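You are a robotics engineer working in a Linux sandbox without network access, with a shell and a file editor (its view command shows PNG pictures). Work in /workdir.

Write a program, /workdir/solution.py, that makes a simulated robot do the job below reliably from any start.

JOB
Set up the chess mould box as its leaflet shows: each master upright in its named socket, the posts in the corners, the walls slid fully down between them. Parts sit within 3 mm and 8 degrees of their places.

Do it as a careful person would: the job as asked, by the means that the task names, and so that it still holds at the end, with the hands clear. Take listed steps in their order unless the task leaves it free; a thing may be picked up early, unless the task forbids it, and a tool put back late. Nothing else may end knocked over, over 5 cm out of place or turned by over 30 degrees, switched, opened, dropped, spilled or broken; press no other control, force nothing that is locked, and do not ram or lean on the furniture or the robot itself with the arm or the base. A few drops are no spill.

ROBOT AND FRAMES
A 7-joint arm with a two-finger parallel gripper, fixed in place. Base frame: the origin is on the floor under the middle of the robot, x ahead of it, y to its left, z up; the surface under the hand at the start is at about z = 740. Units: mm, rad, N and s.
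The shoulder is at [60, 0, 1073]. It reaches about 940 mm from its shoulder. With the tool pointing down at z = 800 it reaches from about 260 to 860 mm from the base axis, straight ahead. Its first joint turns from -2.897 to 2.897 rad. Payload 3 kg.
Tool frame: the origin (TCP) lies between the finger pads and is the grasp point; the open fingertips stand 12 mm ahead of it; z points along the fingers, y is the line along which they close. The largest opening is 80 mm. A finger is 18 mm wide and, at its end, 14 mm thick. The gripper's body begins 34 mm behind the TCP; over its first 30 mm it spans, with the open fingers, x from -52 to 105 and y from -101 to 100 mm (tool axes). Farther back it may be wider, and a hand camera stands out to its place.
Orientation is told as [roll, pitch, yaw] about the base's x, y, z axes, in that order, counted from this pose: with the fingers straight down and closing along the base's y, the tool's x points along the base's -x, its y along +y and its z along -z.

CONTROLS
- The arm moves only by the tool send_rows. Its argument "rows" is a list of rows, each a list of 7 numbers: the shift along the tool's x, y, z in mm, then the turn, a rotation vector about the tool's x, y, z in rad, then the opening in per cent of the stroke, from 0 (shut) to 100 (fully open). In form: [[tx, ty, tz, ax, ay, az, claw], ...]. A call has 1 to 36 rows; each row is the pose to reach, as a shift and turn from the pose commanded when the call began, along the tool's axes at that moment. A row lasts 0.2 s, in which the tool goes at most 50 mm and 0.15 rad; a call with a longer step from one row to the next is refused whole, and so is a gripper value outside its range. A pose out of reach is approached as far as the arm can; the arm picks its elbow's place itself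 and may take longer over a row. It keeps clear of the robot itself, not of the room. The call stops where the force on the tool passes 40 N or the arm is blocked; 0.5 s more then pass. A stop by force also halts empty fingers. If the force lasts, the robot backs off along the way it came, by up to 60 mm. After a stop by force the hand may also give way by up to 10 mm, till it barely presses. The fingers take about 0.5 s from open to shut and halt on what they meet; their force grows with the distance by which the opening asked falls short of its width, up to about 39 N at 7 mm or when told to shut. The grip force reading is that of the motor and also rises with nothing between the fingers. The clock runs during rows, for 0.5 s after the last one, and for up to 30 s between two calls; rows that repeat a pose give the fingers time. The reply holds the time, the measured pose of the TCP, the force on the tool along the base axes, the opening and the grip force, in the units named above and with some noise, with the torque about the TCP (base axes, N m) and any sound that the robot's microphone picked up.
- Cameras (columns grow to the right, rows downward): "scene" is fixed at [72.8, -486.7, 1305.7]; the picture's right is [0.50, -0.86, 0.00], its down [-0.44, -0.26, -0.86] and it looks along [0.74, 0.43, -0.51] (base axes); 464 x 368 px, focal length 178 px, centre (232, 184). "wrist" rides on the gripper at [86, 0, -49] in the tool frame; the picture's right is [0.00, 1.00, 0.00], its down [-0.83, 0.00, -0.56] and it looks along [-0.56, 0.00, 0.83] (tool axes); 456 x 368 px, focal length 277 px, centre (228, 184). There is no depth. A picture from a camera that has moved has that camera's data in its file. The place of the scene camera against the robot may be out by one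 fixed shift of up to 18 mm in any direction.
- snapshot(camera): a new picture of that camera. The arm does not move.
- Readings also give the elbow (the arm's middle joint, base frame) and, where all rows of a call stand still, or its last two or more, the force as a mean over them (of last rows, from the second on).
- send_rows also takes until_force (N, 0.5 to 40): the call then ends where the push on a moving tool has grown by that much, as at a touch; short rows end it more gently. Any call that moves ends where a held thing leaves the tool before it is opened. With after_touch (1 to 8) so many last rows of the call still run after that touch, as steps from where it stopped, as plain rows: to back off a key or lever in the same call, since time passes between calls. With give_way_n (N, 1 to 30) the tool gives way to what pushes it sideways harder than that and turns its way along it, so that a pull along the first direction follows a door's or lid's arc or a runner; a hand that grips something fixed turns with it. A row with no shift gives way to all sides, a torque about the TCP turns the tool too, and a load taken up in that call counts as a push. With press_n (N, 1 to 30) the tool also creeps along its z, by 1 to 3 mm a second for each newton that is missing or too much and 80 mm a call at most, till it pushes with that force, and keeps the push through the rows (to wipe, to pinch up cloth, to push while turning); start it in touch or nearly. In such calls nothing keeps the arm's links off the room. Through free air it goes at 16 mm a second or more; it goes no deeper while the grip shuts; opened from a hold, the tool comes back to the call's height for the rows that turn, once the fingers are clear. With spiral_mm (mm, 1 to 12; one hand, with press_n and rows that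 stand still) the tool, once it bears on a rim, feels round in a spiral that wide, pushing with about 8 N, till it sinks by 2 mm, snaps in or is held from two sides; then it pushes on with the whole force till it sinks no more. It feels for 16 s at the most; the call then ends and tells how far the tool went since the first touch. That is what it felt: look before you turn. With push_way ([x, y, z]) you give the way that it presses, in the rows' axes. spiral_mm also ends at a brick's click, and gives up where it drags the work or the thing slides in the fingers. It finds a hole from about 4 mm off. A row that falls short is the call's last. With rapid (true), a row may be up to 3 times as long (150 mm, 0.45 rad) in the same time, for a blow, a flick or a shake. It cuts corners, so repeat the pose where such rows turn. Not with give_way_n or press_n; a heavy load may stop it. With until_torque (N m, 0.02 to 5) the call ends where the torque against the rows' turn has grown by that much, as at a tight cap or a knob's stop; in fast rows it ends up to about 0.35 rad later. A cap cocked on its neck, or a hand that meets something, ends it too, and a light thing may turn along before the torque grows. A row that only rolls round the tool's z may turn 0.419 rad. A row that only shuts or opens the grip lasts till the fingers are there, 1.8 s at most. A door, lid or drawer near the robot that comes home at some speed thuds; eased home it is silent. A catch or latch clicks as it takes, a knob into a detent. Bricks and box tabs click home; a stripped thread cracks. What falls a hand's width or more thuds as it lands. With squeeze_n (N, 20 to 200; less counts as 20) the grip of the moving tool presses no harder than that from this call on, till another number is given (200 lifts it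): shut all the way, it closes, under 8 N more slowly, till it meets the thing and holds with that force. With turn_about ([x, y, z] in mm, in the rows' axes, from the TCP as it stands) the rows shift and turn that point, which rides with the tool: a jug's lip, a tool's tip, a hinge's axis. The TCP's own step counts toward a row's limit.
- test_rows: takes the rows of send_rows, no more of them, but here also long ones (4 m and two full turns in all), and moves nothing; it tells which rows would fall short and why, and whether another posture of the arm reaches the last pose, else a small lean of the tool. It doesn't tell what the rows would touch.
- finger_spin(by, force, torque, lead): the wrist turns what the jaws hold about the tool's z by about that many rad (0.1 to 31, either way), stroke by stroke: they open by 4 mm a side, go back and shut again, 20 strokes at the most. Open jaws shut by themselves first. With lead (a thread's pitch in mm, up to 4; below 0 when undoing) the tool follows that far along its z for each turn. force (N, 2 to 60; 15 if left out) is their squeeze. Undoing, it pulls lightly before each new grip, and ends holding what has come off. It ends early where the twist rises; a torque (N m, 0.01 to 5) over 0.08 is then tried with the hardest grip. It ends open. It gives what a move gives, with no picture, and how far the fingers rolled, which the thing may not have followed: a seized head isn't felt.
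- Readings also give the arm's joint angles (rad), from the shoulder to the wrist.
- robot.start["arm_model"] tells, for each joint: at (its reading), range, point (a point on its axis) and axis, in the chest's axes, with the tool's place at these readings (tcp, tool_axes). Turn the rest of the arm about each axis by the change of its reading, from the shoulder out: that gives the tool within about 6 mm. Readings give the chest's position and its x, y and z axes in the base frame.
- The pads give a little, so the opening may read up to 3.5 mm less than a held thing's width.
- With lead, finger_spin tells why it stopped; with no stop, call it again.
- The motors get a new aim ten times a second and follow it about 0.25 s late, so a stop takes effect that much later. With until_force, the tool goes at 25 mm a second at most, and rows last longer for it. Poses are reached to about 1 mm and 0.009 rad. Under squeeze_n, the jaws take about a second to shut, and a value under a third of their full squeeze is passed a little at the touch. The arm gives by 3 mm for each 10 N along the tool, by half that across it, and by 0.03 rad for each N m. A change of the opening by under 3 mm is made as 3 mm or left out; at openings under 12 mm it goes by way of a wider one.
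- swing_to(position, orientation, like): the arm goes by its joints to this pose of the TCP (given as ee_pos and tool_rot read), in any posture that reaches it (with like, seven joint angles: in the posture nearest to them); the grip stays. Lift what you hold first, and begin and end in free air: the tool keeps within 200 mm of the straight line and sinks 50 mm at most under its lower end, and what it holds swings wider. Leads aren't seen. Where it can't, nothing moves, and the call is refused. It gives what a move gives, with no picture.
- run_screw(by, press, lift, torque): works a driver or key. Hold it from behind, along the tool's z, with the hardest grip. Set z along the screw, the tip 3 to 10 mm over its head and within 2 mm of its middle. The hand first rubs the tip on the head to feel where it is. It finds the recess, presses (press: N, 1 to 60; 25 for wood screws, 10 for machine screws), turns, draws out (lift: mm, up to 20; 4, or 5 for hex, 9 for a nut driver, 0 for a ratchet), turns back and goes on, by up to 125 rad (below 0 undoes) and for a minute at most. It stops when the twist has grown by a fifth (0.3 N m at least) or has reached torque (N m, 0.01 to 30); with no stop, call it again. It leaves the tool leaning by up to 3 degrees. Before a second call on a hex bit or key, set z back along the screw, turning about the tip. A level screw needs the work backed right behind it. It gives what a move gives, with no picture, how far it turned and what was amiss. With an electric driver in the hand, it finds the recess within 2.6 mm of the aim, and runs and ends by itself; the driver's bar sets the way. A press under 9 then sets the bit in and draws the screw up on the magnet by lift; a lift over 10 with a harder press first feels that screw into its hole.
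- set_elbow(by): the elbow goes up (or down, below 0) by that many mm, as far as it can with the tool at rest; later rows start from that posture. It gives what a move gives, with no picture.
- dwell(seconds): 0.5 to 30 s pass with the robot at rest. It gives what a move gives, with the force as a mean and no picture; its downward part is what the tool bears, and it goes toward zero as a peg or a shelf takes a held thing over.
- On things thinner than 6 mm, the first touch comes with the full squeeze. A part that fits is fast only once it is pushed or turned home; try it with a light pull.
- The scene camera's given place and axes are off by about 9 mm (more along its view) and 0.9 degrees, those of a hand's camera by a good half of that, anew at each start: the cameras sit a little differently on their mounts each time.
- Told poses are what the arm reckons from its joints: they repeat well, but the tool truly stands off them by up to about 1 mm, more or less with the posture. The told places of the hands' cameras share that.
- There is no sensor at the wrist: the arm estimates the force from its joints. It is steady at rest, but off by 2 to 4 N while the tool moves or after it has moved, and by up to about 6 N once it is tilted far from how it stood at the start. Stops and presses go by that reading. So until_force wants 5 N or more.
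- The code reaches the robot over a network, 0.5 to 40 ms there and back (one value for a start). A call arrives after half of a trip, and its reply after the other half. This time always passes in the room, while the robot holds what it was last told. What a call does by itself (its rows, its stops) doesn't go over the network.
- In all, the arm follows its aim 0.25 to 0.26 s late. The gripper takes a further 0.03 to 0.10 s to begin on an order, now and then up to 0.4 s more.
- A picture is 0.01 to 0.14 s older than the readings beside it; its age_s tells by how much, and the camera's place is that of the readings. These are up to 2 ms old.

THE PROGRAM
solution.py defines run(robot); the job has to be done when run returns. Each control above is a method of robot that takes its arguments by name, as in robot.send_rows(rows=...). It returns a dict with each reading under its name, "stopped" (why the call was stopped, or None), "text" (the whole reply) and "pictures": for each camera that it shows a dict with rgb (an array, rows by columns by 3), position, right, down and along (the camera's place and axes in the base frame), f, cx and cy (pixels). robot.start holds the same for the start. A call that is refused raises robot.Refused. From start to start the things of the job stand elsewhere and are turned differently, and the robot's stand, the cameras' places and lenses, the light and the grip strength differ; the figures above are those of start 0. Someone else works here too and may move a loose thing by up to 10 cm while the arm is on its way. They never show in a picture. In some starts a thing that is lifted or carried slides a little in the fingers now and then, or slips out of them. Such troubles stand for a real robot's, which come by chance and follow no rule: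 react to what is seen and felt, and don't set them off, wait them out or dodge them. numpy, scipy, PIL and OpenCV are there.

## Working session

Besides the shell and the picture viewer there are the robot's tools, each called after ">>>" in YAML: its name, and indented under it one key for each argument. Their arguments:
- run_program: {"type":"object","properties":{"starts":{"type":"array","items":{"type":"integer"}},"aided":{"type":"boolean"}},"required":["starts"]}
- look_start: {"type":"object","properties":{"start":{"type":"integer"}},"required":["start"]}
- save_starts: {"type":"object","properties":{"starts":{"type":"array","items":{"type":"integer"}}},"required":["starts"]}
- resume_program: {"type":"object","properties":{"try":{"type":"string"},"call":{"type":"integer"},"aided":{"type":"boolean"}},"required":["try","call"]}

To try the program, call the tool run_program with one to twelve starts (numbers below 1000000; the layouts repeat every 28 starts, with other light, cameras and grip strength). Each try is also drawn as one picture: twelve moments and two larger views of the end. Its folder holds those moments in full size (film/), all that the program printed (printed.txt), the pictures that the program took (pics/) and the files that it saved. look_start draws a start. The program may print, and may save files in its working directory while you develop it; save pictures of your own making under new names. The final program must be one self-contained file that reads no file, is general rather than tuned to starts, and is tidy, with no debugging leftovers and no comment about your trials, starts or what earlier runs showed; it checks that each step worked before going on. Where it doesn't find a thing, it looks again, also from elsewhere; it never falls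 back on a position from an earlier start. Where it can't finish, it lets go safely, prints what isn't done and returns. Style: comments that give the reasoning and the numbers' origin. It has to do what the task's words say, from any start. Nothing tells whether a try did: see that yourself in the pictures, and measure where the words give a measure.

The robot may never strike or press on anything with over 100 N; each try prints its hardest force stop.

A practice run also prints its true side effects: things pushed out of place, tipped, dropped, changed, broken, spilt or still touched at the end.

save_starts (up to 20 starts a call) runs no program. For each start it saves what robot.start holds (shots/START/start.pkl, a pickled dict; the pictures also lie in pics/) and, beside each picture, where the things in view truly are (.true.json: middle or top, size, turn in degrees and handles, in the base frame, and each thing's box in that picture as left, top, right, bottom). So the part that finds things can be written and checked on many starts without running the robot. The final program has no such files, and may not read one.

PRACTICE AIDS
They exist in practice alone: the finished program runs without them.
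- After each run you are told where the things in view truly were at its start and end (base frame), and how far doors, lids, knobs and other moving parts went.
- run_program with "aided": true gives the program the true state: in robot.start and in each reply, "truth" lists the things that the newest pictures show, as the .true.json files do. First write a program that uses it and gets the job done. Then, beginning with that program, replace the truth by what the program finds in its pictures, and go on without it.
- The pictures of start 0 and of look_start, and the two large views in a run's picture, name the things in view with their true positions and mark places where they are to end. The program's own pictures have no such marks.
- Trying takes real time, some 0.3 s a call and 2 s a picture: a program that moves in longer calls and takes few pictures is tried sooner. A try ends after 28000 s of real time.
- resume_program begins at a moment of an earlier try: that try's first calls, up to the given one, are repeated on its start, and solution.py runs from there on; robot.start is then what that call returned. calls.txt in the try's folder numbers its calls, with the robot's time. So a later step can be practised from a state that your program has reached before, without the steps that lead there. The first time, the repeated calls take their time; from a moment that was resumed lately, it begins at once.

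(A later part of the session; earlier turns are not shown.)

```bash
cd /workdir && ls && wc -l src/*.py debug.py && cat build.sh
```

```text
__pycache__
aided.py
aided2.py
an1.py
an2.py
build.sh
cal.pkl
cal5.npy
col.pkl
collect.py
debug.py
dev.py
e.py
ed.py
geo.py
ik.py
lg.sh
lib0.py
lib1.py
pics
plan0.py
q.py
q2.py
runs
sheet.py
shots
solution.py
src
src_018
start0
summ.py
summ.txt
summ2.py
t1.py
t2.py
t2lib.py
t3.py
t4.py
t5.py
t6.py
t7.py
t8.py
t9.py
tb.py
tc.py
v
  153 src/10_shapes.py
  258 src/20_vision.py
  185 src/25_search.py
  132 src/30_arm.py
  118 src/40_plan.py
  258 src/50_kit.py
  437 src/60_job.py
   66 debug.py
 1607 total
#!/bin/bash
# ./build.sh [extra files]: final = src only; practice = src + debug.py
cd /workdir; cat src/[1-8]*.py "$@" > solution.py; python3 -m py_compile solution.py
```

```bash
cd /workdir && cat src/10_shapes.py src/20_vision.py
```

```text
"""Sets up the chess mould box: masters into their sockets, then the posts, then the walls.

The program keeps a model of the parts board and fits it to the hand camera's pictures.
Every part is looked for, gripped, checked in the hand, carried low round whatever stands
on the board, seated by feel and checked again. Units are mm, N and degrees.

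Unless said otherwise, places are in the board's frame: the origin is the middle of the
mould base's top face, x points away from the robot, y to the left and z up.
"""
import functools
import itertools
import re
import typing

import cv2
import numpy as np
from scipy import ndimage, sparse
from scipy.sparse.csgraph import dijkstra
from scipy.spatial.transform import Rotation

# ---------------------------------------------------------------------------- geometry

UP = np.array([0.0, 0.0, 1.0])


def turn(axis, degrees):
    return Rotation.from_euler(axis, degrees, degrees=True).as_matrix()


def unit(v):
    return v / np.maximum(np.linalg.norm(v, axis=-1, keepdims=True), 1e-9)


def angle(a, b):
    """The angle between two orientations."""
    return np.degrees(Rotation.from_matrix(a.T @ b).magnitude())


def heading(v):
    return np.degrees(np.arctan2(v[1], v[0]))


def wrapped(degrees, middle):
    return middle + (degrees - middle + 180) % 360 - 180


def down(yaw=0.0, lean=0.0):
    """The tool pointing down; a positive lean tips the fingers away from the camera."""
    return turn('z', yaw) @ turn('y', -lean) @ np.diag([-1.0, 1.0, -1.0])


class Pose:
    """A rigid placement. Calling it maps points out of its own frame."""

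    def __init__(self, p=(0, 0, 0), R=np.eye(3)):
        self.p, self.R = np.array(p, float), np.array(R, float)

    def __call__(self, points):
        return np.asarray(points, float) @ self.R.T + self.p

    def __mul__(self, other):
        return Pose(self(other.p), self.R @ other.R)

    def inv(self):
        return Pose(-self.R.T @ self.p, self.R.T)

    def shifted(self, by):
        return Pose(self.p + by, self.R)

    def nudged(self, twist, about):
        """Shifted by twist[:3] and turned by the rotation vector twist[3:] about a point."""
        R = Rotation.from_rotvec(twist[3:]).as_matrix()
        return Pose(about + R @ (self.p - about) + twist[:3], R @ self.R)

    @property
    def tilt(self):
        return np.degrees(np.arccos(np.clip(self.R[2, 2], -1, 1)))


def spun(pose, degrees):
    return pose * Pose(R=turn('z', degrees))


# ----------------------------------------------------------------------------- the kit
# The kit's sizes were measured in close-up pictures of it. Where it and its parts stand
# is found anew every time.

TABLE_Z, BOARD_Z, CLEAT_Z, SOCKET_Z, HOLE_Z, POST_TOP_Z = -25.0, -16.0, -4.0, -5.0, -12.0, 76.0
BOARD_X, BOARD_Y = (-130.0, 180.0), (-380.0, 380.0)
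BASE_X, BASE_Y = 76.0, 102.0                # half sizes
POST_X, POST_Y = 56.0, 82.0                 # the middles of the corner holes
RACKS_Y = (-160.0, -215.0, -270.0, -325.0)
BENCH_X, BENCH_Y = -400.0, 600.0            # the table's front and side edges
LEAFLET_X = 188.0                           # the leaflet stands behind the board and leans back
# The sockets as the base's lettering names them, in the order of the leaflet's steps.
SOCKETS = {'queen': (22, -46), 'king': (22, 0), 'bishop': (22, 46),
           'knight': (-22, -46), 'pawn': (-22, 0), 'rook': (-22, 46)}
WALLS = ('long', 'short')


def ground(x, y):
    """The height of the table, the board or the base at these places."""
    on_board = (x > BOARD_X[0]) & (x < BOARD_X[1]) & (abs(y) < BOARD_Y[1])
    return np.where((abs(x) < BASE_X) & (abs(y) < BASE_Y), 0.0, np.where(on_board, BOARD_Z, TABLE_Z))


def box(x, y, z):
    return np.array([(a, b, c) for a in x for b in y for c in z], float)


def lathe(foot, *upper):
    """A turned piece from (radius, height) pairs; all masters have the same kind of foot."""
    profile = [(foot - 1, 0), (foot, 1), (foot, 6.7), (0.82 * foot, 10), (0.6 * foot, 13), *upper]
    a = np.linspace(0, 2 * np.pi, 40, endpoint=False)
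    rings = [np.c_[r * np.cos(a), r * np.sin(a), np.full(len(a), z)] for r, z in profile]
    return [np.vstack(rings[:4])] + [np.vstack(pair) for pair in zip(rings[3:], rings[4:])]


def slab(half, *outline):
    return np.array([(x, y, z) for x in (-half, half) for y, z in outline], float)


# Each part is a list of convex pieces, with the origin under the middle of its foot.
CROSS = [box((-1.5, 1.5), (-1.5, 1.5), (56.7, 67.5)), box((-1.5, 1.5), (-4.7, 4.7), (61, 64))]
SHAPES = {
    'king': lathe(16, (6, 40), (10.6, 40.3), (10.6, 42.3), (6.2, 43.5), (9.6, 54.7), (1.6, 57)) + CROSS,
    'queen': lathe(15, (5.4, 38.5), (9.9, 39), (9.9, 41), (6, 42), (9, 54), (8.6, 55.5), (2, 57),
                   (1.5, 60)),
    'bishop': lathe(13.5, (5.2, 31), (8.7, 31.3), (8.7, 33.5), (4.5, 34.5), (7, 41), (2, 50), (1.8, 53)),
    'rook': lathe(13, (7.8, 31), (10.2, 34), (10.2, 44.5)),
    'pawn': lathe(11.5, (4.6, 23), (7.8, 24), (7.8, 26), (4.2, 26.9), (6.2, 29.3), (6.9, 32.3),
                  (6.2, 35.3), (3.8, 38.1), (0.5, 39.2)),
    'knight': lathe(14, (8.8, 15.5))
    + [slab(5, (6, 16), (5, 27), (2, 33), (-7, 40), (-9.5, 27), (-8, 16)),
       slab(5, (2, 33), (10, 32), (11, 37), (2, 46), (-3, 46), (-7, 40)),
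       slab(4.5, (1.5, 46), (-0.5, 50), (-2.5, 46))],
    'post': [np.vstack([box((3, 10), (3, 10), (0, 86.6)), box((4.2, 8.8), (4.2, 8.8), (88,))]) * [a, b, 1]
             for a in (-1, 1) for b in (-1, 1)] + [box((-5, 5), (-5, 5), (0, 88))],
    'long': [box((-76.5, 76.5), (-2.5, 2.5), (0, 78))],
    'short': [box((-50.5, 50.5), (-2.5, 2.5), (0, 78))],
}
CORNERS = {kind: np.vstack(pieces) for kind, pieces in SHAPES.items()}
HEIGHT = {kind: points[:, 2].max() for kind, points in CORNERS.items()}


def blocks(points):
    """The box round these points, cut so small that one depth will do for each piece."""
    cuts = [np.linspace(a, b, int((b - a) / 26) + 2) for a, b in zip(points.min(0), points.max(0))]
    return [box(*spans) for spans in itertools.product(*(zip(cut, cut[1:]) for cut in cuts))]


# The parts as things that hide others or stand in the way.
SOLIDS = {kind: SHAPES[kind] if kind in SOCKETS else blocks(CORNERS[kind]) for kind in SHAPES}


# ------------------------------------------------------------------------------ seeing

# Where the hand camera is said to sit in the tool's frame (from the robot's data sheet).
MOUNT = Pose([86.0, 0.0, -49.3], np.array([[0, 1, 0], [-0.8269, 0, -0.5623], [-0.5623, 0, 0.8269]]).T)


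def fingers(opening):
    """Both fingers as convex pieces in the tool's frame: the pad and the slanted link above it."""
    pad = box((-9, 9), (0, 14), (-10, 12))
    link = np.vstack([box((-9, 9), (1, 14), (-9,)), box((-12, 12), (18, 42), (-40,))])
    return [(piece + [0, opening / 2, 0]) * [1, side, 1] for piece in (pad, link) for side in (1, -1)]


class View:
    """A picture with its camera. `frame` maps the robot's frame to the one that is worked in."""

    def __init__(self, picture, frame=Pose(), correction=Pose(), opening=None):
        u, _, v = np.linalg.svd(np.array([picture['right'], picture['down'], picture['along']]).T)
        self.told = frame * Pose(picture['position'], u @ v)
        self.camera = self.told * correction
        self.tool = self.told * MOUNT.inv()
        self.f, self.centre = picture['f'], np.array([picture['cx'], picture['cy']]) - 0.5
        self.rgb = np.asarray(picture['rgb'], np.float32)
        self.hand = [] if opening is None else [self.tool(piece) for piece in fingers(opening)]
        self.looks_like = {}

    def project(self, points, camera=None):
        camera = camera or self.camera
        local = (points - camera.p) @ camera.R
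        return local[..., :2] / np.maximum(local[..., 2:], 1.0) * self.f + self.centre

    def depth(self, points):
        return (points - self.camera.p) @ self.camera.R[:, 2]

    def nearest(self, pieces):
        """For each pixel, how near the hand or one of these convex pieces comes to the camera."""
        image = np.full(self.rgb.shape[:2], 1e4, np.float32)
        for piece in sorted(self.hand + pieces, key=lambda piece: -self.depth(piece).mean()):
            if self.depth(piece).min() > 5:
                hull = cv2.convexHull(np.rint(self.project(piece)).astype(np.int32))
                cv2.fillConvexPoly(image, hull, float(self.depth(piece).mean()))
        image = cv2.erode(image, np.ones((5, 5)))
        image[:3] = image[-3:] = image[:, :3] = image[:, -3:] = 0
        return image


def sample(image, uv):
    """The image's values at these pixel positions; zero outside."""
    shape = uv.shape[:-1]
    flat = np.asarray(uv, np.float32).reshape(-1, 2)
    rows = np.resize(flat, (len(flat) // 1024 + 1, 1024, 2))
    values = cv2.remap(image, rows, None, cv2.INTER_LINEAR)
    return values.reshape(-1, *image.shape[2:])[:len(flat)].reshape(*shape, *image.shape[2:])


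def along_edges(view, starts, ends, spacing):
    """Points about `spacing` pixels apart on these lines, with the lines' normals in the picture."""
    step = view.project(ends) - view.project(starts)
    length = np.minimum(np.linalg.norm(step, axis=1), 600)
    total = np.cumsum(length)
    ticks = np.arange(spacing / 2, total[-1], spacing)
    k = np.searchsorted(total, ticks)
    left = (total[k] - ticks) / length[k]
    before, after = (1 - left) * view.depth(starts)[k].clip(5), left * view.depth(ends)[k].clip(5)
    part = before / (before + after)            # evenly spaced in the picture, not in the room
    return starts[k] + part[:, None] * (ends - starts)[k], unit(step[k])[:, ::-1] * [1, -1], k


def outline(view, pieces, spacing):
    """Points on the silhouette of these convex pieces, and its outward normals in the picture."""
    flat = [view.project(piece).astype(np.float32) for piece in pieces]
    hulls = [cv2.convexHull(uv, returnPoints=False)[:, 0] for uv in flat]
    starts = np.vstack([piece[hull] for piece, hull in zip(pieces, hulls)])
    ends = np.vstack([piece[np.roll(hull, -1)] for piece, hull in zip(pieces, hulls)])
    points, normals, _ = along_edges(view, starts, ends, spacing)
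    beyond = view.project(points) + 0.4 * normals
    free = np.ones(len(points), bool)
    for uv, hull in zip(flat, hulls):
        a = uv[hull]
        out = (np.roll(a, -1, 0) - a)[:, ::-1] * [1, -1]
        free &= (beyond @ out.T > (a * out).sum(1)).any(1)
    return points[free], normals[free]


def rectangle(x, y, half_x, half_y, z):
    return np.array([(x + a * half_x, y + b * half_y, z) for a, b in ((1, 1), (1, -1), (-1, -1), (-1, 1))])


# The base's rim, its four holes and its yellow label, which is the only one brighter inside.
BASE_MARKS = np.array([rectangle(0, 0, BASE_X, BASE_Y, 0)]
                      + [rectangle(a * POST_X, b * POST_Y, 10.4, 10.4, 0) for a in (1, -1) for b in (1, -1)]
                      + [rectangle(-68, 0, 5.1, 30.1, 0.9)])


def base_marks(view, pose):
    """The base's edges; their normals point from dark to bright."""
    starts, ends = pose(BASE_MARKS.reshape(-1, 3)), pose(np.roll(BASE_MARKS, -1, 1).reshape(-1, 3))
    points, normals, k = along_edges(view, starts, ends, 4.0)
    facing = (np.cross(UP, ends - starts)[k] * (view.camera.p - points)).sum(1) > 0
    keep = ~((k < 4) & facing)          # where the side shows, the rim is dark on dark
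    normals[k >= 20] *= -1
    return points[keep], normals[keep]


# On one face of a post: the two lips of its slot and the two halves of its top edge.
CREASES = np.array([[(10, side * 3, 86.6), end] for side in (1, -1) for end in ((10, side * 3, 12), (10, side * 10, 86.6))])


def marks(view, kind, pose):
    """Points on the edges that the thing should show, with their normals in the picture."""
    if kind == 'base':
        return base_marks(view, pose)
    pieces = [pose(piece) for piece in SHAPES[kind]]
    for piece in pieces:                # what is sunk into the base does not show
        piece[:, 2] = np.maximum(piece[:, 2], ground(*pose.p[:2]) if pose.tilt < 10 else TABLE_Z)
    found = [outline(view, pieces, 3.0)]
    for face in (spun(pose, spin) for spin in (0, 90, 180, 270) if kind == 'post'):
        if unit(view.camera.p - face([10, 0, 44])) @ face.R[:, 0] > 0.25:
            found.append(along_edges(view, face(CREASES[:, 0]), face(CREASES[:, 1]), 4.0)[:2])
    return map(np.vstack, zip(*found))


def nearest_edges(view, uv, normals, window, kind):
    """Offsets along the normals to the likeliest edge within the window, and how clear it is."""
    s = np.arange(-window - 3, window + 3.1, 0.5)
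    line = uv[:, None] + normals[:, None] * s[:, None]
    aside = normals[:, None, ::-1] * [1, -1]
    colours = (sample(view.rgb, line - aside) + sample(view.rgb, line) + sample(view.rgb, line + aside)) / 3
    slope = 2 * ndimage.gaussian_filter1d(colours, 1.3, axis=1, order=1)
    if kind == 'base':
        strength = np.maximum(slope.mean(2), 0)
        warm = np.log((colours[..., 0] + 5) / (colours[..., 2] + 5))     # wood is warm even in shadow
        fitting = np.clip((0.42 - np.roll(warm, 5, 1)) / 0.2, 0.03, 1)
    else:
        strength, fitting = np.sqrt((slope ** 2).mean(2)), 0.7
        if kind != 'post':              # close up, a post mirrors the wood, so its colour tells nothing
            like = sample(view.looks_like[kind], line)
            fitting = np.clip(0.3 + np.roll(like, 4, 1) - 0.8 * np.roll(like, -4, 1), 0.03, 1)
    peak = (strength >= np.roll(strength, 1, 1)) & (strength > np.roll(strength, -1, 1)) & (abs(s) <= window)
    merit = peak * fitting * strength ** 2 / (strength ** 2 + 25)
    i = (merit * np.exp(-0.5 * (s / window) ** 2)).argmax(1).clip(1, len(s) - 2)
    a, b, c = (strength[np.arange(len(i)), i + d] for d in (-1, 0, 1))
    offset = s[i] + 0.25 * np.clip((a - c) / np.minimum(a - 2 * b + c, -1e-6), -2, 2)
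    return offset, merit[np.arange(len(i)), i]


def match_edges(view, kind, pose, window, nearest):
    """The visible model points, their normals, the edges found for them and those edges' merits."""
    points, normals = marks(view, kind, pose)
    uv = view.project(points)
    seen = (view.depth(points) > 5) & (sample(nearest, uv) > view.depth(points) - 3)
    offset, merit = nearest_edges(view, uv[seen], normals[seen], window, kind)
    return pose.inv()(points[seen]), normals[seen], uv[seen] + offset[:, None] * normals[seen], merit


def solve(misfit, x, weight, scale):
    """Robust least squares; x is in standard deviations, which keeps unseen directions at zero."""
    slopes = np.array([(misfit(x + 1e-3 * e) - misfit(x)) / 1e-3 for e in np.eye(len(x))]).T
    for _ in range(4):
        r = misfit(x)
        w = weight / (1 + (r / scale) ** 2) / scale ** 2
        x = x - np.linalg.solve(slopes.T * w @ slopes + np.eye(len(x)), slopes.T * w @ r + x)
    return x


# Ways in which a fit may move a thing: twists (shift, rotation vector), each one standard deviation long.
def ways(shift, rotation, axes=np.eye(3)):
    twists = np.zeros((6, 6))
    twists[:3, :3], twists[3:, 3:] = axes * shift, axes * np.radians(rotation)
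    return twists[:, twists.any(0)]


def misfits(views, matches, pose, correction=None):
    return np.concatenate([((view.project(pose(points), correction and view.told * correction) - uv) * normals).sum(1)
                           for view, (points, normals, uv, _) in zip(views, matches)])


def agreement(pose, views, matches, window):
    """For each visible point of the model, from 0 to 1: does the picture have the right edge there?"""
    merit = np.concatenate([match[3] for match in matches])
    return np.exp(-1.33 * (misfits(views, matches, pose) / window) ** 2) * np.minimum(merit / 0.4, 1)


def fit(kind, pose, views, twists, windows=(6, 4, 2, 2), others=(), about=None):
    """Moves the model onto the pictures' edges. Gives its pose and the share of its outline that agrees."""
    about = pose([0, 0, HEIGHT.get(kind, 0) / 2]) if about is None else about
    nearest = [view.nearest(list(others)) for view in views]
    x = np.zeros(twists.shape[1])
    for window in windows:
        matches = [match_edges(view, kind, pose.nudged(twists @ x, about), window, near)
                   for view, near in zip(views, nearest)]
        merit = np.concatenate([match[3] for match in matches])
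        if len(merit) < 15:
            return pose, 0.0
        x = solve(lambda x: misfits(views, matches, pose.nudged(twists @ x, about)), x, merit, window / 4)
    pose = pose.nudged(twists @ x, about)
    share = agreement(pose, views, matches, 2).mean()
    if kind not in ('base', 'post'):
        inside = [sample(view.looks_like[kind], uv - 2.5 * normals) for view, (_, normals, uv, _) in zip(views, matches)]
        share *= min(1, 0.2 + 1.5 * np.concatenate(inside).mean())
    return pose, float(share)


def match_plan(view, guess, yaws, reach, cell, half):
    """Correlates a rough plan of the board with the picture, laid flat. Gives the score and the board."""
    def grid(margin):
        return np.meshgrid(*[np.arange(-h - margin, h + margin + 0.1, cell) for h in half], indexing='ij')

    x, y = grid(0)
    table = (80, 100, 85)
    plan = np.full((*x.shape, 3), table, np.float32)
    plan[(x > BOARD_X[0]) & (x < BOARD_X[1]) & (abs(y) < BOARD_Y[1])] = (210, 175, 125)
    plan[(abs(x) < BASE_X) & (abs(y) < BASE_Y)] = (62, 62, 68)
    plan[(abs(x + 68) < 5) & (abs(y) < 30)] = (200, 160, 50)
    plan[(abs(abs(x) - POST_X) < 10) & (abs(abs(y) - POST_Y) < 10)] = (35, 35, 38)
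    plan[(abs(abs(x) - 44) < 3) & (abs((y + 23) % 46 - 23) < 12) & (abs(y) < 69)] = (115, 115, 118)   # lettering
    plan[(abs(x - 10) < 60) & (y < -150) & (y > -335)] = (185, 115, 60)
    x, y = grid(reach)
    results = []
    for yaw in yaws:
        pose = guess * Pose(R=turn('z', yaw))
        uv = view.project(pose(np.dstack([x, y, np.zeros(x.shape)]))).astype(np.float32)
        flat = cv2.remap(view.rgb, uv, None, cv2.INTER_LINEAR, borderValue=table)
        _, score, _, (j, i) = cv2.minMaxLoc(cv2.matchTemplate(flat, plan, cv2.TM_CCOEFF_NORMED))
        results.append((score, pose * Pose([i * cell - reach, j * cell - reach, 0])))
    return max(results, key=lambda result: result[0])


def calibrate(close_views, all_views, base):
    """The base's pose and the camera's true seat on the hand, from pictures taken all round the base."""
    spread = np.array([20, 20, 8, 1e-3, 1e-3, 0.1, 7, 7, 7, 0.012, 0.012, 0.012])

    def unpack(x):
        return base.nudged((x * spread)[:6], base.p), Pose().nudged((x * spread)[6:], np.zeros(3))

    def adjust(x, views, matches, scale):
        merit = np.concatenate([match[3] for match in matches])
        return solve(lambda x: misfits(views, matches, *unpack(x)), x, merit, scale)

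    # Until the seat is known, each picture puts the base somewhere else, so each finds its own edges.
    views, matches = [], []
    for view in close_views:
        _, own = match_plan(view, base, (-3, -1.5, 0, 1.5, 3), 30, 2, (74, 88))
        own, share = fit('base', own, [view], ways([5, 5, 8], [0.6, 0.6, 2]), (9, 6, 4, 2, 2))
        if share > 0.4:
            views.append(view)
            matches.append(match_edges(view, 'base', own, 2, view.nearest([])))
    if len(views) < 3:
        return None
    x = adjust(adjust(np.zeros(12), views, matches, 20), views, matches, 1)
    for window in (5, 3, 2):
        for view in all_views:
            view.camera = view.told * unpack(x)[1]
        matches = [match_edges(view, 'base', unpack(x)[0], window, view.nearest([])) for view in all_views]
        x = adjust(x, all_views, matches, window / 4)
    return unpack(x)
```

```bash
cd /workdir && cat src/25_search.py src/30_arm.py
```

```text
# Each material runs from its shaded to its lit colour: log red/green, log blue/green and log
# brightness, all against the base's grey, which takes out the camera's cast and gain. The
# first number is the spread in hue. The posts are metal and mirror the wood.
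BACKGROUNDS = [(0.025, (0.23, -0.33, -0.3), (0.17, -0.31, 0.3), (0.13, -0.27, 0.75)),      # board
               (0.03, (-0.05, -0.16, -0.4), (-0.08, -0.13, 0.1), (-0.08, -0.12, 0.35)),    # table
               (0.03, (0.03, -0.04, -1.0), (0.02, -0.02, -0.4), (0.0, 0.0, 0.0)),          # base
               (0.04, (0.22, -0.24, -0.8), (0.3, -0.3, -0.4), (0.3, -0.38, 0.1))]          # racks and cleats
PLASTIC = (0.07, (0.44, -0.48, -0.4), (0.48, -0.58, 0.0), (0.35, -0.42, 0.3))
COLOURS = {'long': PLASTIC, 'short': PLASTIC,
           'post': (0.035, (0.09, -0.15, -0.6), (0.11, -0.19, 0.1), (0.09, -0.17, 0.45), (0.02, -0.03, 0.4)),
           'king': (0.035, (0.14, -0.21, -0.05), (0.05, -0.1, 0.55), (0.02, -0.06, 1.05)),
           'pawn': (0.03, (0.11, -0.16, -0.3), (0.03, -0.04, 0.15), (0.0, 0.01, 0.4), (0.0, 0.01, 0.65)),
           'queen': (0.08, (0.5, -0.13, -0.65), (0.77, -0.14, 0.0), (0.6, -0.07, 0.35)),
           'bishop': (0.05, (-0.04, 0.09, -0.5), (-0.19, 0.29, 0.0), (-0.25, 0.34, 0.45)),
           'rook': (0.07, (-0.16, -0.31, -0.55), (-0.42, -0.36, 0.0), (-0.37, -0.32, 0.4)),
           'knight': (0.07, (0.25, -0.38, -0.45), (0.32, -0.58, -0.2), (0.24, -0.85, 0.2), (0.17, -0.87, 0.6))}


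class Palette:
    """Tells, pixel by pixel, how much more a colour is like a part's than like any background's."""
    LOW, STEP, CELLS = np.array([-0.7, -1.2, -1.1]), np.array([0.02, 0.02, 0.1]), (85, 85, 24)

    def __init__(self, view, base):
        x, y = np.meshgrid(np.arange(-60.0, 60, 3), np.arange(-70.0, 70, 3))
        self.grey = np.median(sample(view.rgb, view.project(base(np.c_[x.ravel(), y.ravel(), 0 * x.ravel()]))), 0)
        cells = self.LOW + self.STEP * np.indices(self.CELLS).reshape(3, -1).T

        def likeness(spread, *colours):
            line = np.vstack([np.linspace(a, b, 6) for a, b in zip(colours, colours[1:])])
            return np.max([(1 + (((cells - c) / [spread, spread, 0.12]) ** 2).sum(1) / 6) ** -4.5 for c in line], 0)

        rest = np.max([likeness(*colour) for colour in BACKGROUNDS], 0) + 0.01
        own = {kind: likeness(*colour) for kind, colour in COLOURS.items()}
        vivid = np.max([own[kind] for kind in ('long', 'queen', 'rook', 'knight')], 0)
        self.tables = {kind: (like / (like + rest + vivid * (vivid > like))).astype(np.float32)
                       for kind, like in own.items()}

    def sort(self, rgb):
        r, g, b = np.log((cv2.GaussianBlur(rgb, (0, 0), 0.8) + 10) / (self.grey + 10)).transpose(2, 0, 1)
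        index = np.rint((np.dstack([r - g, b - g, (r + g + b) / 3]) - self.LOW) / self.STEP).astype(int)
        cell = np.ravel_multi_index(tuple(index.transpose(2, 0, 1)), self.CELLS, mode='clip')
        return {kind: table[cell] for kind, table in self.tables.items()}


# Directions spread evenly over the sphere, about 12 degrees apart.
_z, _a = np.linspace(-0.997, 0.997, 300), np.arange(300) * np.pi * (3 - 5 ** 0.5)
DIRECTIONS = np.c_[np.sqrt(1 - _z ** 2) * np.cos(_a), np.sqrt(1 - _z ** 2) * np.sin(_a), _z]


@functools.lru_cache(maxsize=None)
def silhouettes(kind):
    """For each direction, points just inside and just outside the silhouette, from the part's middle."""
    found = []
    for direction in DIRECTIONS:
        right = unit(np.cross(UP, direction))
        lower = np.cross(-direction, right)
        view = View(dict(position=300 * direction, right=right, down=lower, along=-direction,
                         f=300, cx=0, cy=0, rgb=0))
        points, normals = outline(view, [piece - HEIGHT[kind] / 2 * UP for piece in SHAPES[kind]], 2.0)
        pick = np.linspace(0, len(points) - 1, 40).astype(int)
        points, normals = points[pick], normals[pick] @ [right, lower]
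        found.append([points - 2 * normals, points + 2.5 * normals])
    return np.array(found, np.float32)


def coverage(kind, middles, rotations, views, images):
    """For many poses at once: how well the part's colour fills the silhouette and stops at it."""
    total = 0
    for view, image in zip(views, images):
        toward = np.einsum('nij,ni->nj', rotations, view.camera.p - middles)
        points = silhouettes(kind)[(toward @ DIRECTIONS.T).argmax(1)].reshape(len(middles), -1, 3)
        values = sample(image, view.project(points @ rotations.transpose(0, 2, 1) + middles[:, None]))
        total = total + values[:, :40].mean(1) - 0.7 * values[:, 40:].mean(1)
    return total / len(views)


def colour_evidence(kind, views, others):
    """Per picture: above zero where it shows the part's colour, and zero where something known is."""
    return [np.where(view.nearest(others) < 1e4, 0, view.looks_like[kind] - 0.25).astype(np.float32) for view in views]


def anneal(kind, middles, rotations, twists, views, images):
    """Keeps the best poses and shakes them ever less. Gives a few distinct ones, the best first."""
    rng = np.random.default_rng(0)
    for size in (5, 4, 3, 2.5, 2, 1.5, 1, 0.7, 0):
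        blurred = [cv2.GaussianBlur(image, (0, 0), 0.3 + 0.4 * size) for image in images]
        best = np.argsort(-coverage(kind, middles, rotations, views, blurred))[:200]
        noise = size * rng.normal(size=(1600, twists.shape[1])) @ twists.T
        noise[:200] = 0
        middles = np.tile(middles[best], (8, 1)) + noise[:, :3]
        rotations = Rotation.from_rotvec(noise[:, 3:]).as_matrix() @ np.tile(rotations[best], (8, 1, 1))
    poses = []
    for middle, R in zip(middles[:200], rotations):
        pose = Pose(middle - HEIGHT[kind] / 2 * R[:, 2], R)
        if len(poses) < 4 and all(np.linalg.norm(pose.p - other.p) > 8 for other in poses):
            poses.append(pose)
    return poses


def search(kind, views, others, around, radius, upright):
    """Likely poses of a part within the radius, standing or in any attitude."""
    rng = np.random.default_rng(0)
    images = colour_evidence(kind, views, others)
    x, y = np.mgrid[-radius:radius:4, -radius:radius:4].reshape(2, -1) + np.reshape(around[:2], (2, 1))
    x, y = x[x < LEAFLET_X + 20], y[x < LEAFLET_X + 20]
    heights = [HEIGHT[kind] / 2] if upright else [3, 10, 18, 27, 38, 50]
    middles = np.vstack([np.c_[x, y, ground(x, y) + height] for height in heights])
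    blurred = [cv2.GaussianBlur(image, (0, 0), 6 if kind in WALLS else 2) for image in images]
    evidence = sum(sample(image, view.project(middles)) for view, image in zip(views, blurred))
    middles = middles[np.argsort(-evidence)[:400 if kind in SOCKETS else 1200]]
    count = 24000 if kind in WALLS or not upright else 4000
    middles = middles[rng.integers(len(middles), size=count)]
    turns = rng.uniform(0, 360, (count, 3))
    # Most things that have fallen stand or lie; some lean.
    turns[:, 1] = 0 if upright else np.choose(rng.integers(4, size=count), [0, 90, 95, turns[:, 1] / 2.6])
    if kind in WALLS:
        turns[:, 2] = 90 * (turns[:, 2] < 300)
    twists = ways([0.7, 0.7, 0], [0, 0, 2]) if upright else ways([0.7, 0.7, 0.4], [2, 2, 2])
    return anneal(kind, middles, Rotation.from_euler('ZYZ', turns, degrees=True).as_matrix(), twists, views, images)


def best_fit(kind, poses, views, twists, others, windows=(5, 3, 2)):
    return max((fit(kind, pose, views, twists, windows, others) for pose in poses), key=lambda result: result[1])


def fit_with_spin(kind, pose, views, twists, others):
    """The turn about its own axis changes a part's outline little, so several are tried."""
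    spins = {'knight': range(0, 360, 30), 'post': range(0, 90, 15)}.get(kind, [0])
    return best_fit(kind, [spun(pose, spin) for spin in spins], views, twists, others)


def foot_shift(kind, pose, view, window, others):
    """The hand's camera sees a held wall edge-on, so all that shows sharply is where its foot ends. Gives the
    shift along the wall that brings the model's foot to that edge; None if there is none within the window."""
    toward = np.sign((view.camera.p - pose.p) @ pose.R[:, 0]) * pose.R[:, 0]
    points = pose([(0, y, 0) for y in np.linspace(-1.4, 1.4, 5)]) + CORNERS[kind][:, 0].max() * toward
    uv = view.project(points)
    step = view.project(points + toward) - uv
    offset, merit = nearest_edges(view, uv, unit(step), window, kind)
    hidden = sample(view.nearest(others), uv) < view.depth(points) - 3
    if hidden.any() or np.median(merit) < 0.15 or np.ptp(offset) > 2:
        return None
    return toward * np.median(offset) / np.linalg.norm(step[2])


def pose_in_hand(kind, expected, view, others):
    """Where a held part is, and its share. One picture can't tell a shift along the line of sight, so the
    plainest account is kept unless another is clearly better: it sits still, it slid down, or it swung."""
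    nearest, tool = view.nearest(others), view.tool
    sliding = ways([0, 0.4, 1], [0.3, 1.0 * (kind in WALLS), 0.3], tool.R)

    def support(pose, window=2):                # a sum, for a slid post agrees everywhere but at its ends
        return (agreement(pose, [view], [match_edges(view, kind, pose, window, nearest)], window) - 0.5).sum()

    def refined(poses, window, twists):
        poses = sorted(poses, key=lambda pose: -support(pose, window))[:4]
        fits = [fit(kind, pose, [view], twists, (window + 2, 3, 2, 2), others, tool.p) for pose in poses]
        return max(fits, key=lambda result: support(result[0]))

    pose, share = refined([expected], 2, sliding)
    slid = refined([pose.shifted(-depth * UP) for depth in np.arange(2, 40, 1.5)], 2, sliding)
    if support(slid[0]) > support(pose) + 10:
        pose, share = slid
    if share < 0.6 or kind in WALLS and share < 0.8:
        swung = refined([expected.shifted(-depth * UP).nudged([0, 0, 0, *swing * tool.R[:, 1]], tool.p)
                         for depth in range(0, 25, 4) for swing in np.radians(np.arange(-45, 46, 3))],
                        5, ways([2, 0.4, 3], [0.3, 3, 0.3], tool.R))
        if swung[1] > share + 0.15:
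            return swung
    return pose, share


def spin_of_cross(pose, views):
    """The king turned so that its cross runs along the pictures' edges. Each picture may be a pixel off."""
    shifts = np.mgrid[-1.5:1.6:0.5, -1.5:1.6:0.5].reshape(2, -1).T[:, None]

    def agreement(view, pose):
        points, normals = outline(view, [pose(piece) for piece in CROSS], 1.0)
        uv = view.project(points) + shifts
        across, along = (((sample(view.rgb, uv + 0.8 * way) - sample(view.rgb, uv - 0.8 * way)) ** 2).sum(2)
                         for way in (normals, normals[:, ::-1] * [1, -1]))
        return ((across - along) / (across + along + 100)).mean(1).max()
    return max((spun(pose, spin) for spin in range(0, 180, 2)), key=lambda pose: sum(agreement(view, pose) for view in views))


# ------------------------------------------------------------------------------ moving

class Trouble(Exception):
    """A step did not go as planned; the program looks again and replans."""


class Dropped(Trouble):
    """The part has left the fingers."""


class Arm:
    """Sends the tool to poses given in the working frame."""
    SHOULDER = np.array([60.0, 0.0, 1073.0])

    def __init__(self, robot):
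        self.robot, self.frame, self.correction = robot, Pose(), Pose()
        self.read(robot.start)
        self.aim, self.claw = self.measured, self.opening

    def read(self, reply):
        self.measured = Pose(reply['ee_pos'], Rotation.from_euler('xyz', reply['tool_rot']).as_matrix() @ down())
        self.opening = reply['opening']

    @property
    def tool(self):
        return self.frame * self.aim

    def bearing(self, point):
        """The direction from the shoulder to a point, as a yaw in the working frame."""
        return heading(point - self.frame(self.SHOULDER))

    def yaw(self, tool):
        """The tool's yaw, counted so that the last joint's dead zone is never crossed."""
        return wrapped(heading(tool.R[:, 1]) - 90, self.bearing(tool.p) + 42)

    def spans(self, places, R):
        """Above zero where the arm can hold the tool like this without stretching out, straightening its wrist
        or reaching the last joint's stops. A wrist that passes through straight flips over and then sticks.
        From the arm's model: the wrist lies 207 mm behind the TCP and 88 mm to its side, the two links are 327
        and 393 mm long, the forearm's axis dips 12 degrees under the line from the elbow to the wrist, and the
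        last joint turns the tool from -119 to 209 degrees."""
        flange = places - 207 * R[:, 2] - self.frame(self.SHOULDER)
        aside, bends = np.cross(np.cross(flange, UP), R[:, 2]), []
        for _ in range(2):                      # the wrist's side depends on the forearm, and that on the wrist
            wrist = flange + 88 * unit(aside)
            outward, length = unit(wrist * [1, 1, 0]), np.linalg.norm(wrist, axis=-1, keepdims=True)
            dip = (np.arccos(np.clip((length ** 2 + 393 ** 2 - 327 ** 2) / (2 * 393 * length), -1, 1))
                   - np.arcsin(wrist[..., 2:] / length) + np.radians(12))
            x, y, _ = ((np.cos(dip) * outward - np.sin(dip) * UP) @ R).T
            aside = -np.array([x, y]).T @ R[:, :2].T
            bends.append(np.degrees(0.6 * abs(np.cross(UP, outward) @ R[:, 2])
                                    - (np.sin(dip) * outward + np.cos(dip) * UP) @ R[:, 2]))
        yaw = wrapped(heading(R[:, 1]) - 90 - heading(flange.T).T, 42)
        roll = wrapped(heading([-x, -y]).T, yaw)
        return np.min([700 - length[..., 0], length[..., 0] - 280, np.min(bends, 0) - 10,
                       157 - abs(yaw - 42), 157 - abs(roll - 42)], 0)

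    def reaches(self, tool):
        return self.spans(tool.p, tool.R) > 0

    def swing(self, a, b):
        """How far the tool turns and leans from one pose to the other."""
        return abs(self.yaw(b) - self.yaw(a)) + angle(turn('z', -self.yaw(a)) @ a.R, turn('z', -self.yaw(b)) @ b.R)

    def between(self, a, b, share):
        yaws = self.yaw(a), self.yaw(b)
        first, last = turn('z', -yaws[0]) @ a.R, turn('z', -yaws[1]) @ b.R
        lean = Rotation.from_rotvec(share * Rotation.from_matrix(last @ first.T).as_rotvec()).as_matrix() @ first
        return Pose(a.p + share * (b.p - a.p), turn('z', yaws[0] + share * (yaws[1] - yaws[0])) @ lean)

    def send(self, poses, **how):
        """One call. Tells whether it ended early at a touch; any other stop is a Trouble."""
        rows = []
        for pose in poses:
            step = self.tool.inv() * pose
            rows.append([*step.p.tolist(), *Rotation.from_matrix(step.R).as_rotvec().tolist(), min(self.claw / 0.8, 100)])
        reply = self.robot.send_rows(rows=rows, **how)
        self.read(reply)
        stop = reply['stopped'] or ''
        if 'lies on the row' in stop:                   # a touch leaves the aim where the tool got to
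            row = int(re.search(r'row (\d+)', stop).group(1))
            a, b = ([self.tool] + poses)[row - 1:row + 1]
            share = (self.frame(self.measured.p) - a.p) @ (b.p - a.p) / max((b.p - a.p) @ (b.p - a.p), 1e-6)
            self.aim = self.frame.inv() * self.between(a, b, np.clip(share, 0, 1))
        else:
            self.aim = self.measured if stop or 'press_n' in how else self.frame.inv() * poses[-1]
        # Rows count from the aim, which is never told. Its estimate is drawn toward the readings at
        # rest: slowly as a rule, since single readings are 0.5 mm off it, and at once after a stop.
        off = self.measured.p - self.aim.p
        short = np.linalg.norm(off) > 10 or angle(self.measured.R, self.aim.R) > 3
        if short:
            self.aim = self.measured
        elif not stop and poses[-1] is poses[-2]:
            twist = Rotation.from_matrix(self.measured.R @ self.aim.R.T).as_rotvec()
            self.aim = self.aim.nudged([*np.where(abs(off) > 1.2, off, 0.3 * off), *0.2 * twist], self.aim.p)
        if 'left the tool' in stop:
            raise Dropped('the part slipped out of the fingers')
        if 'press_n' in how or 'as much as was asked' in stop:
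            return True
        if stop or short:
            raise Trouble(stop or 'the arm fell short')
        return False

    def move(self, goal, speed=200.0, guard=None):
        """A straight move that ends at rest. With a guard in N, tells whether it touched something."""
        start = self.tool
        count = int(max(np.linalg.norm(goal.p - start.p) / (0.2 * speed), self.swing(start, goal) / min(7, speed / 8))) + 1
        poses = [self.between(start, goal, (k + 1) / count) for k in range(count)]
        how = {'until_force': guard} if guard else {}
        while len(poses) > 24:                          # keeps each call's turn under half a circle
            if self.send(poses[:20], **how):
                return True
            del poses[:20]
        return self.send(poses + [goal] * 2, **how)

    def ease(self, goal, speed=40.0):
        """A guarded move on which nothing should be met. It is repeated if the aim turns out to be off."""
        for _ in range(2):
            if self.move(goal, speed, guard=9):
                self.move(self.tool.shifted(-3 * unit(goal.p - self.tool.p)), 20)
                raise Trouble('something was in the way')
            if np.linalg.norm(goal.p - self.tool.p) < 1:
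                return

    def grip(self, opening):
        self.claw = float(opening)
        self.send([self.tool] * 3)

    def look(self):
        return View(self.robot.snapshot(camera='wrist')['pictures']['wrist'], self.frame, self.correction, self.opening)
```

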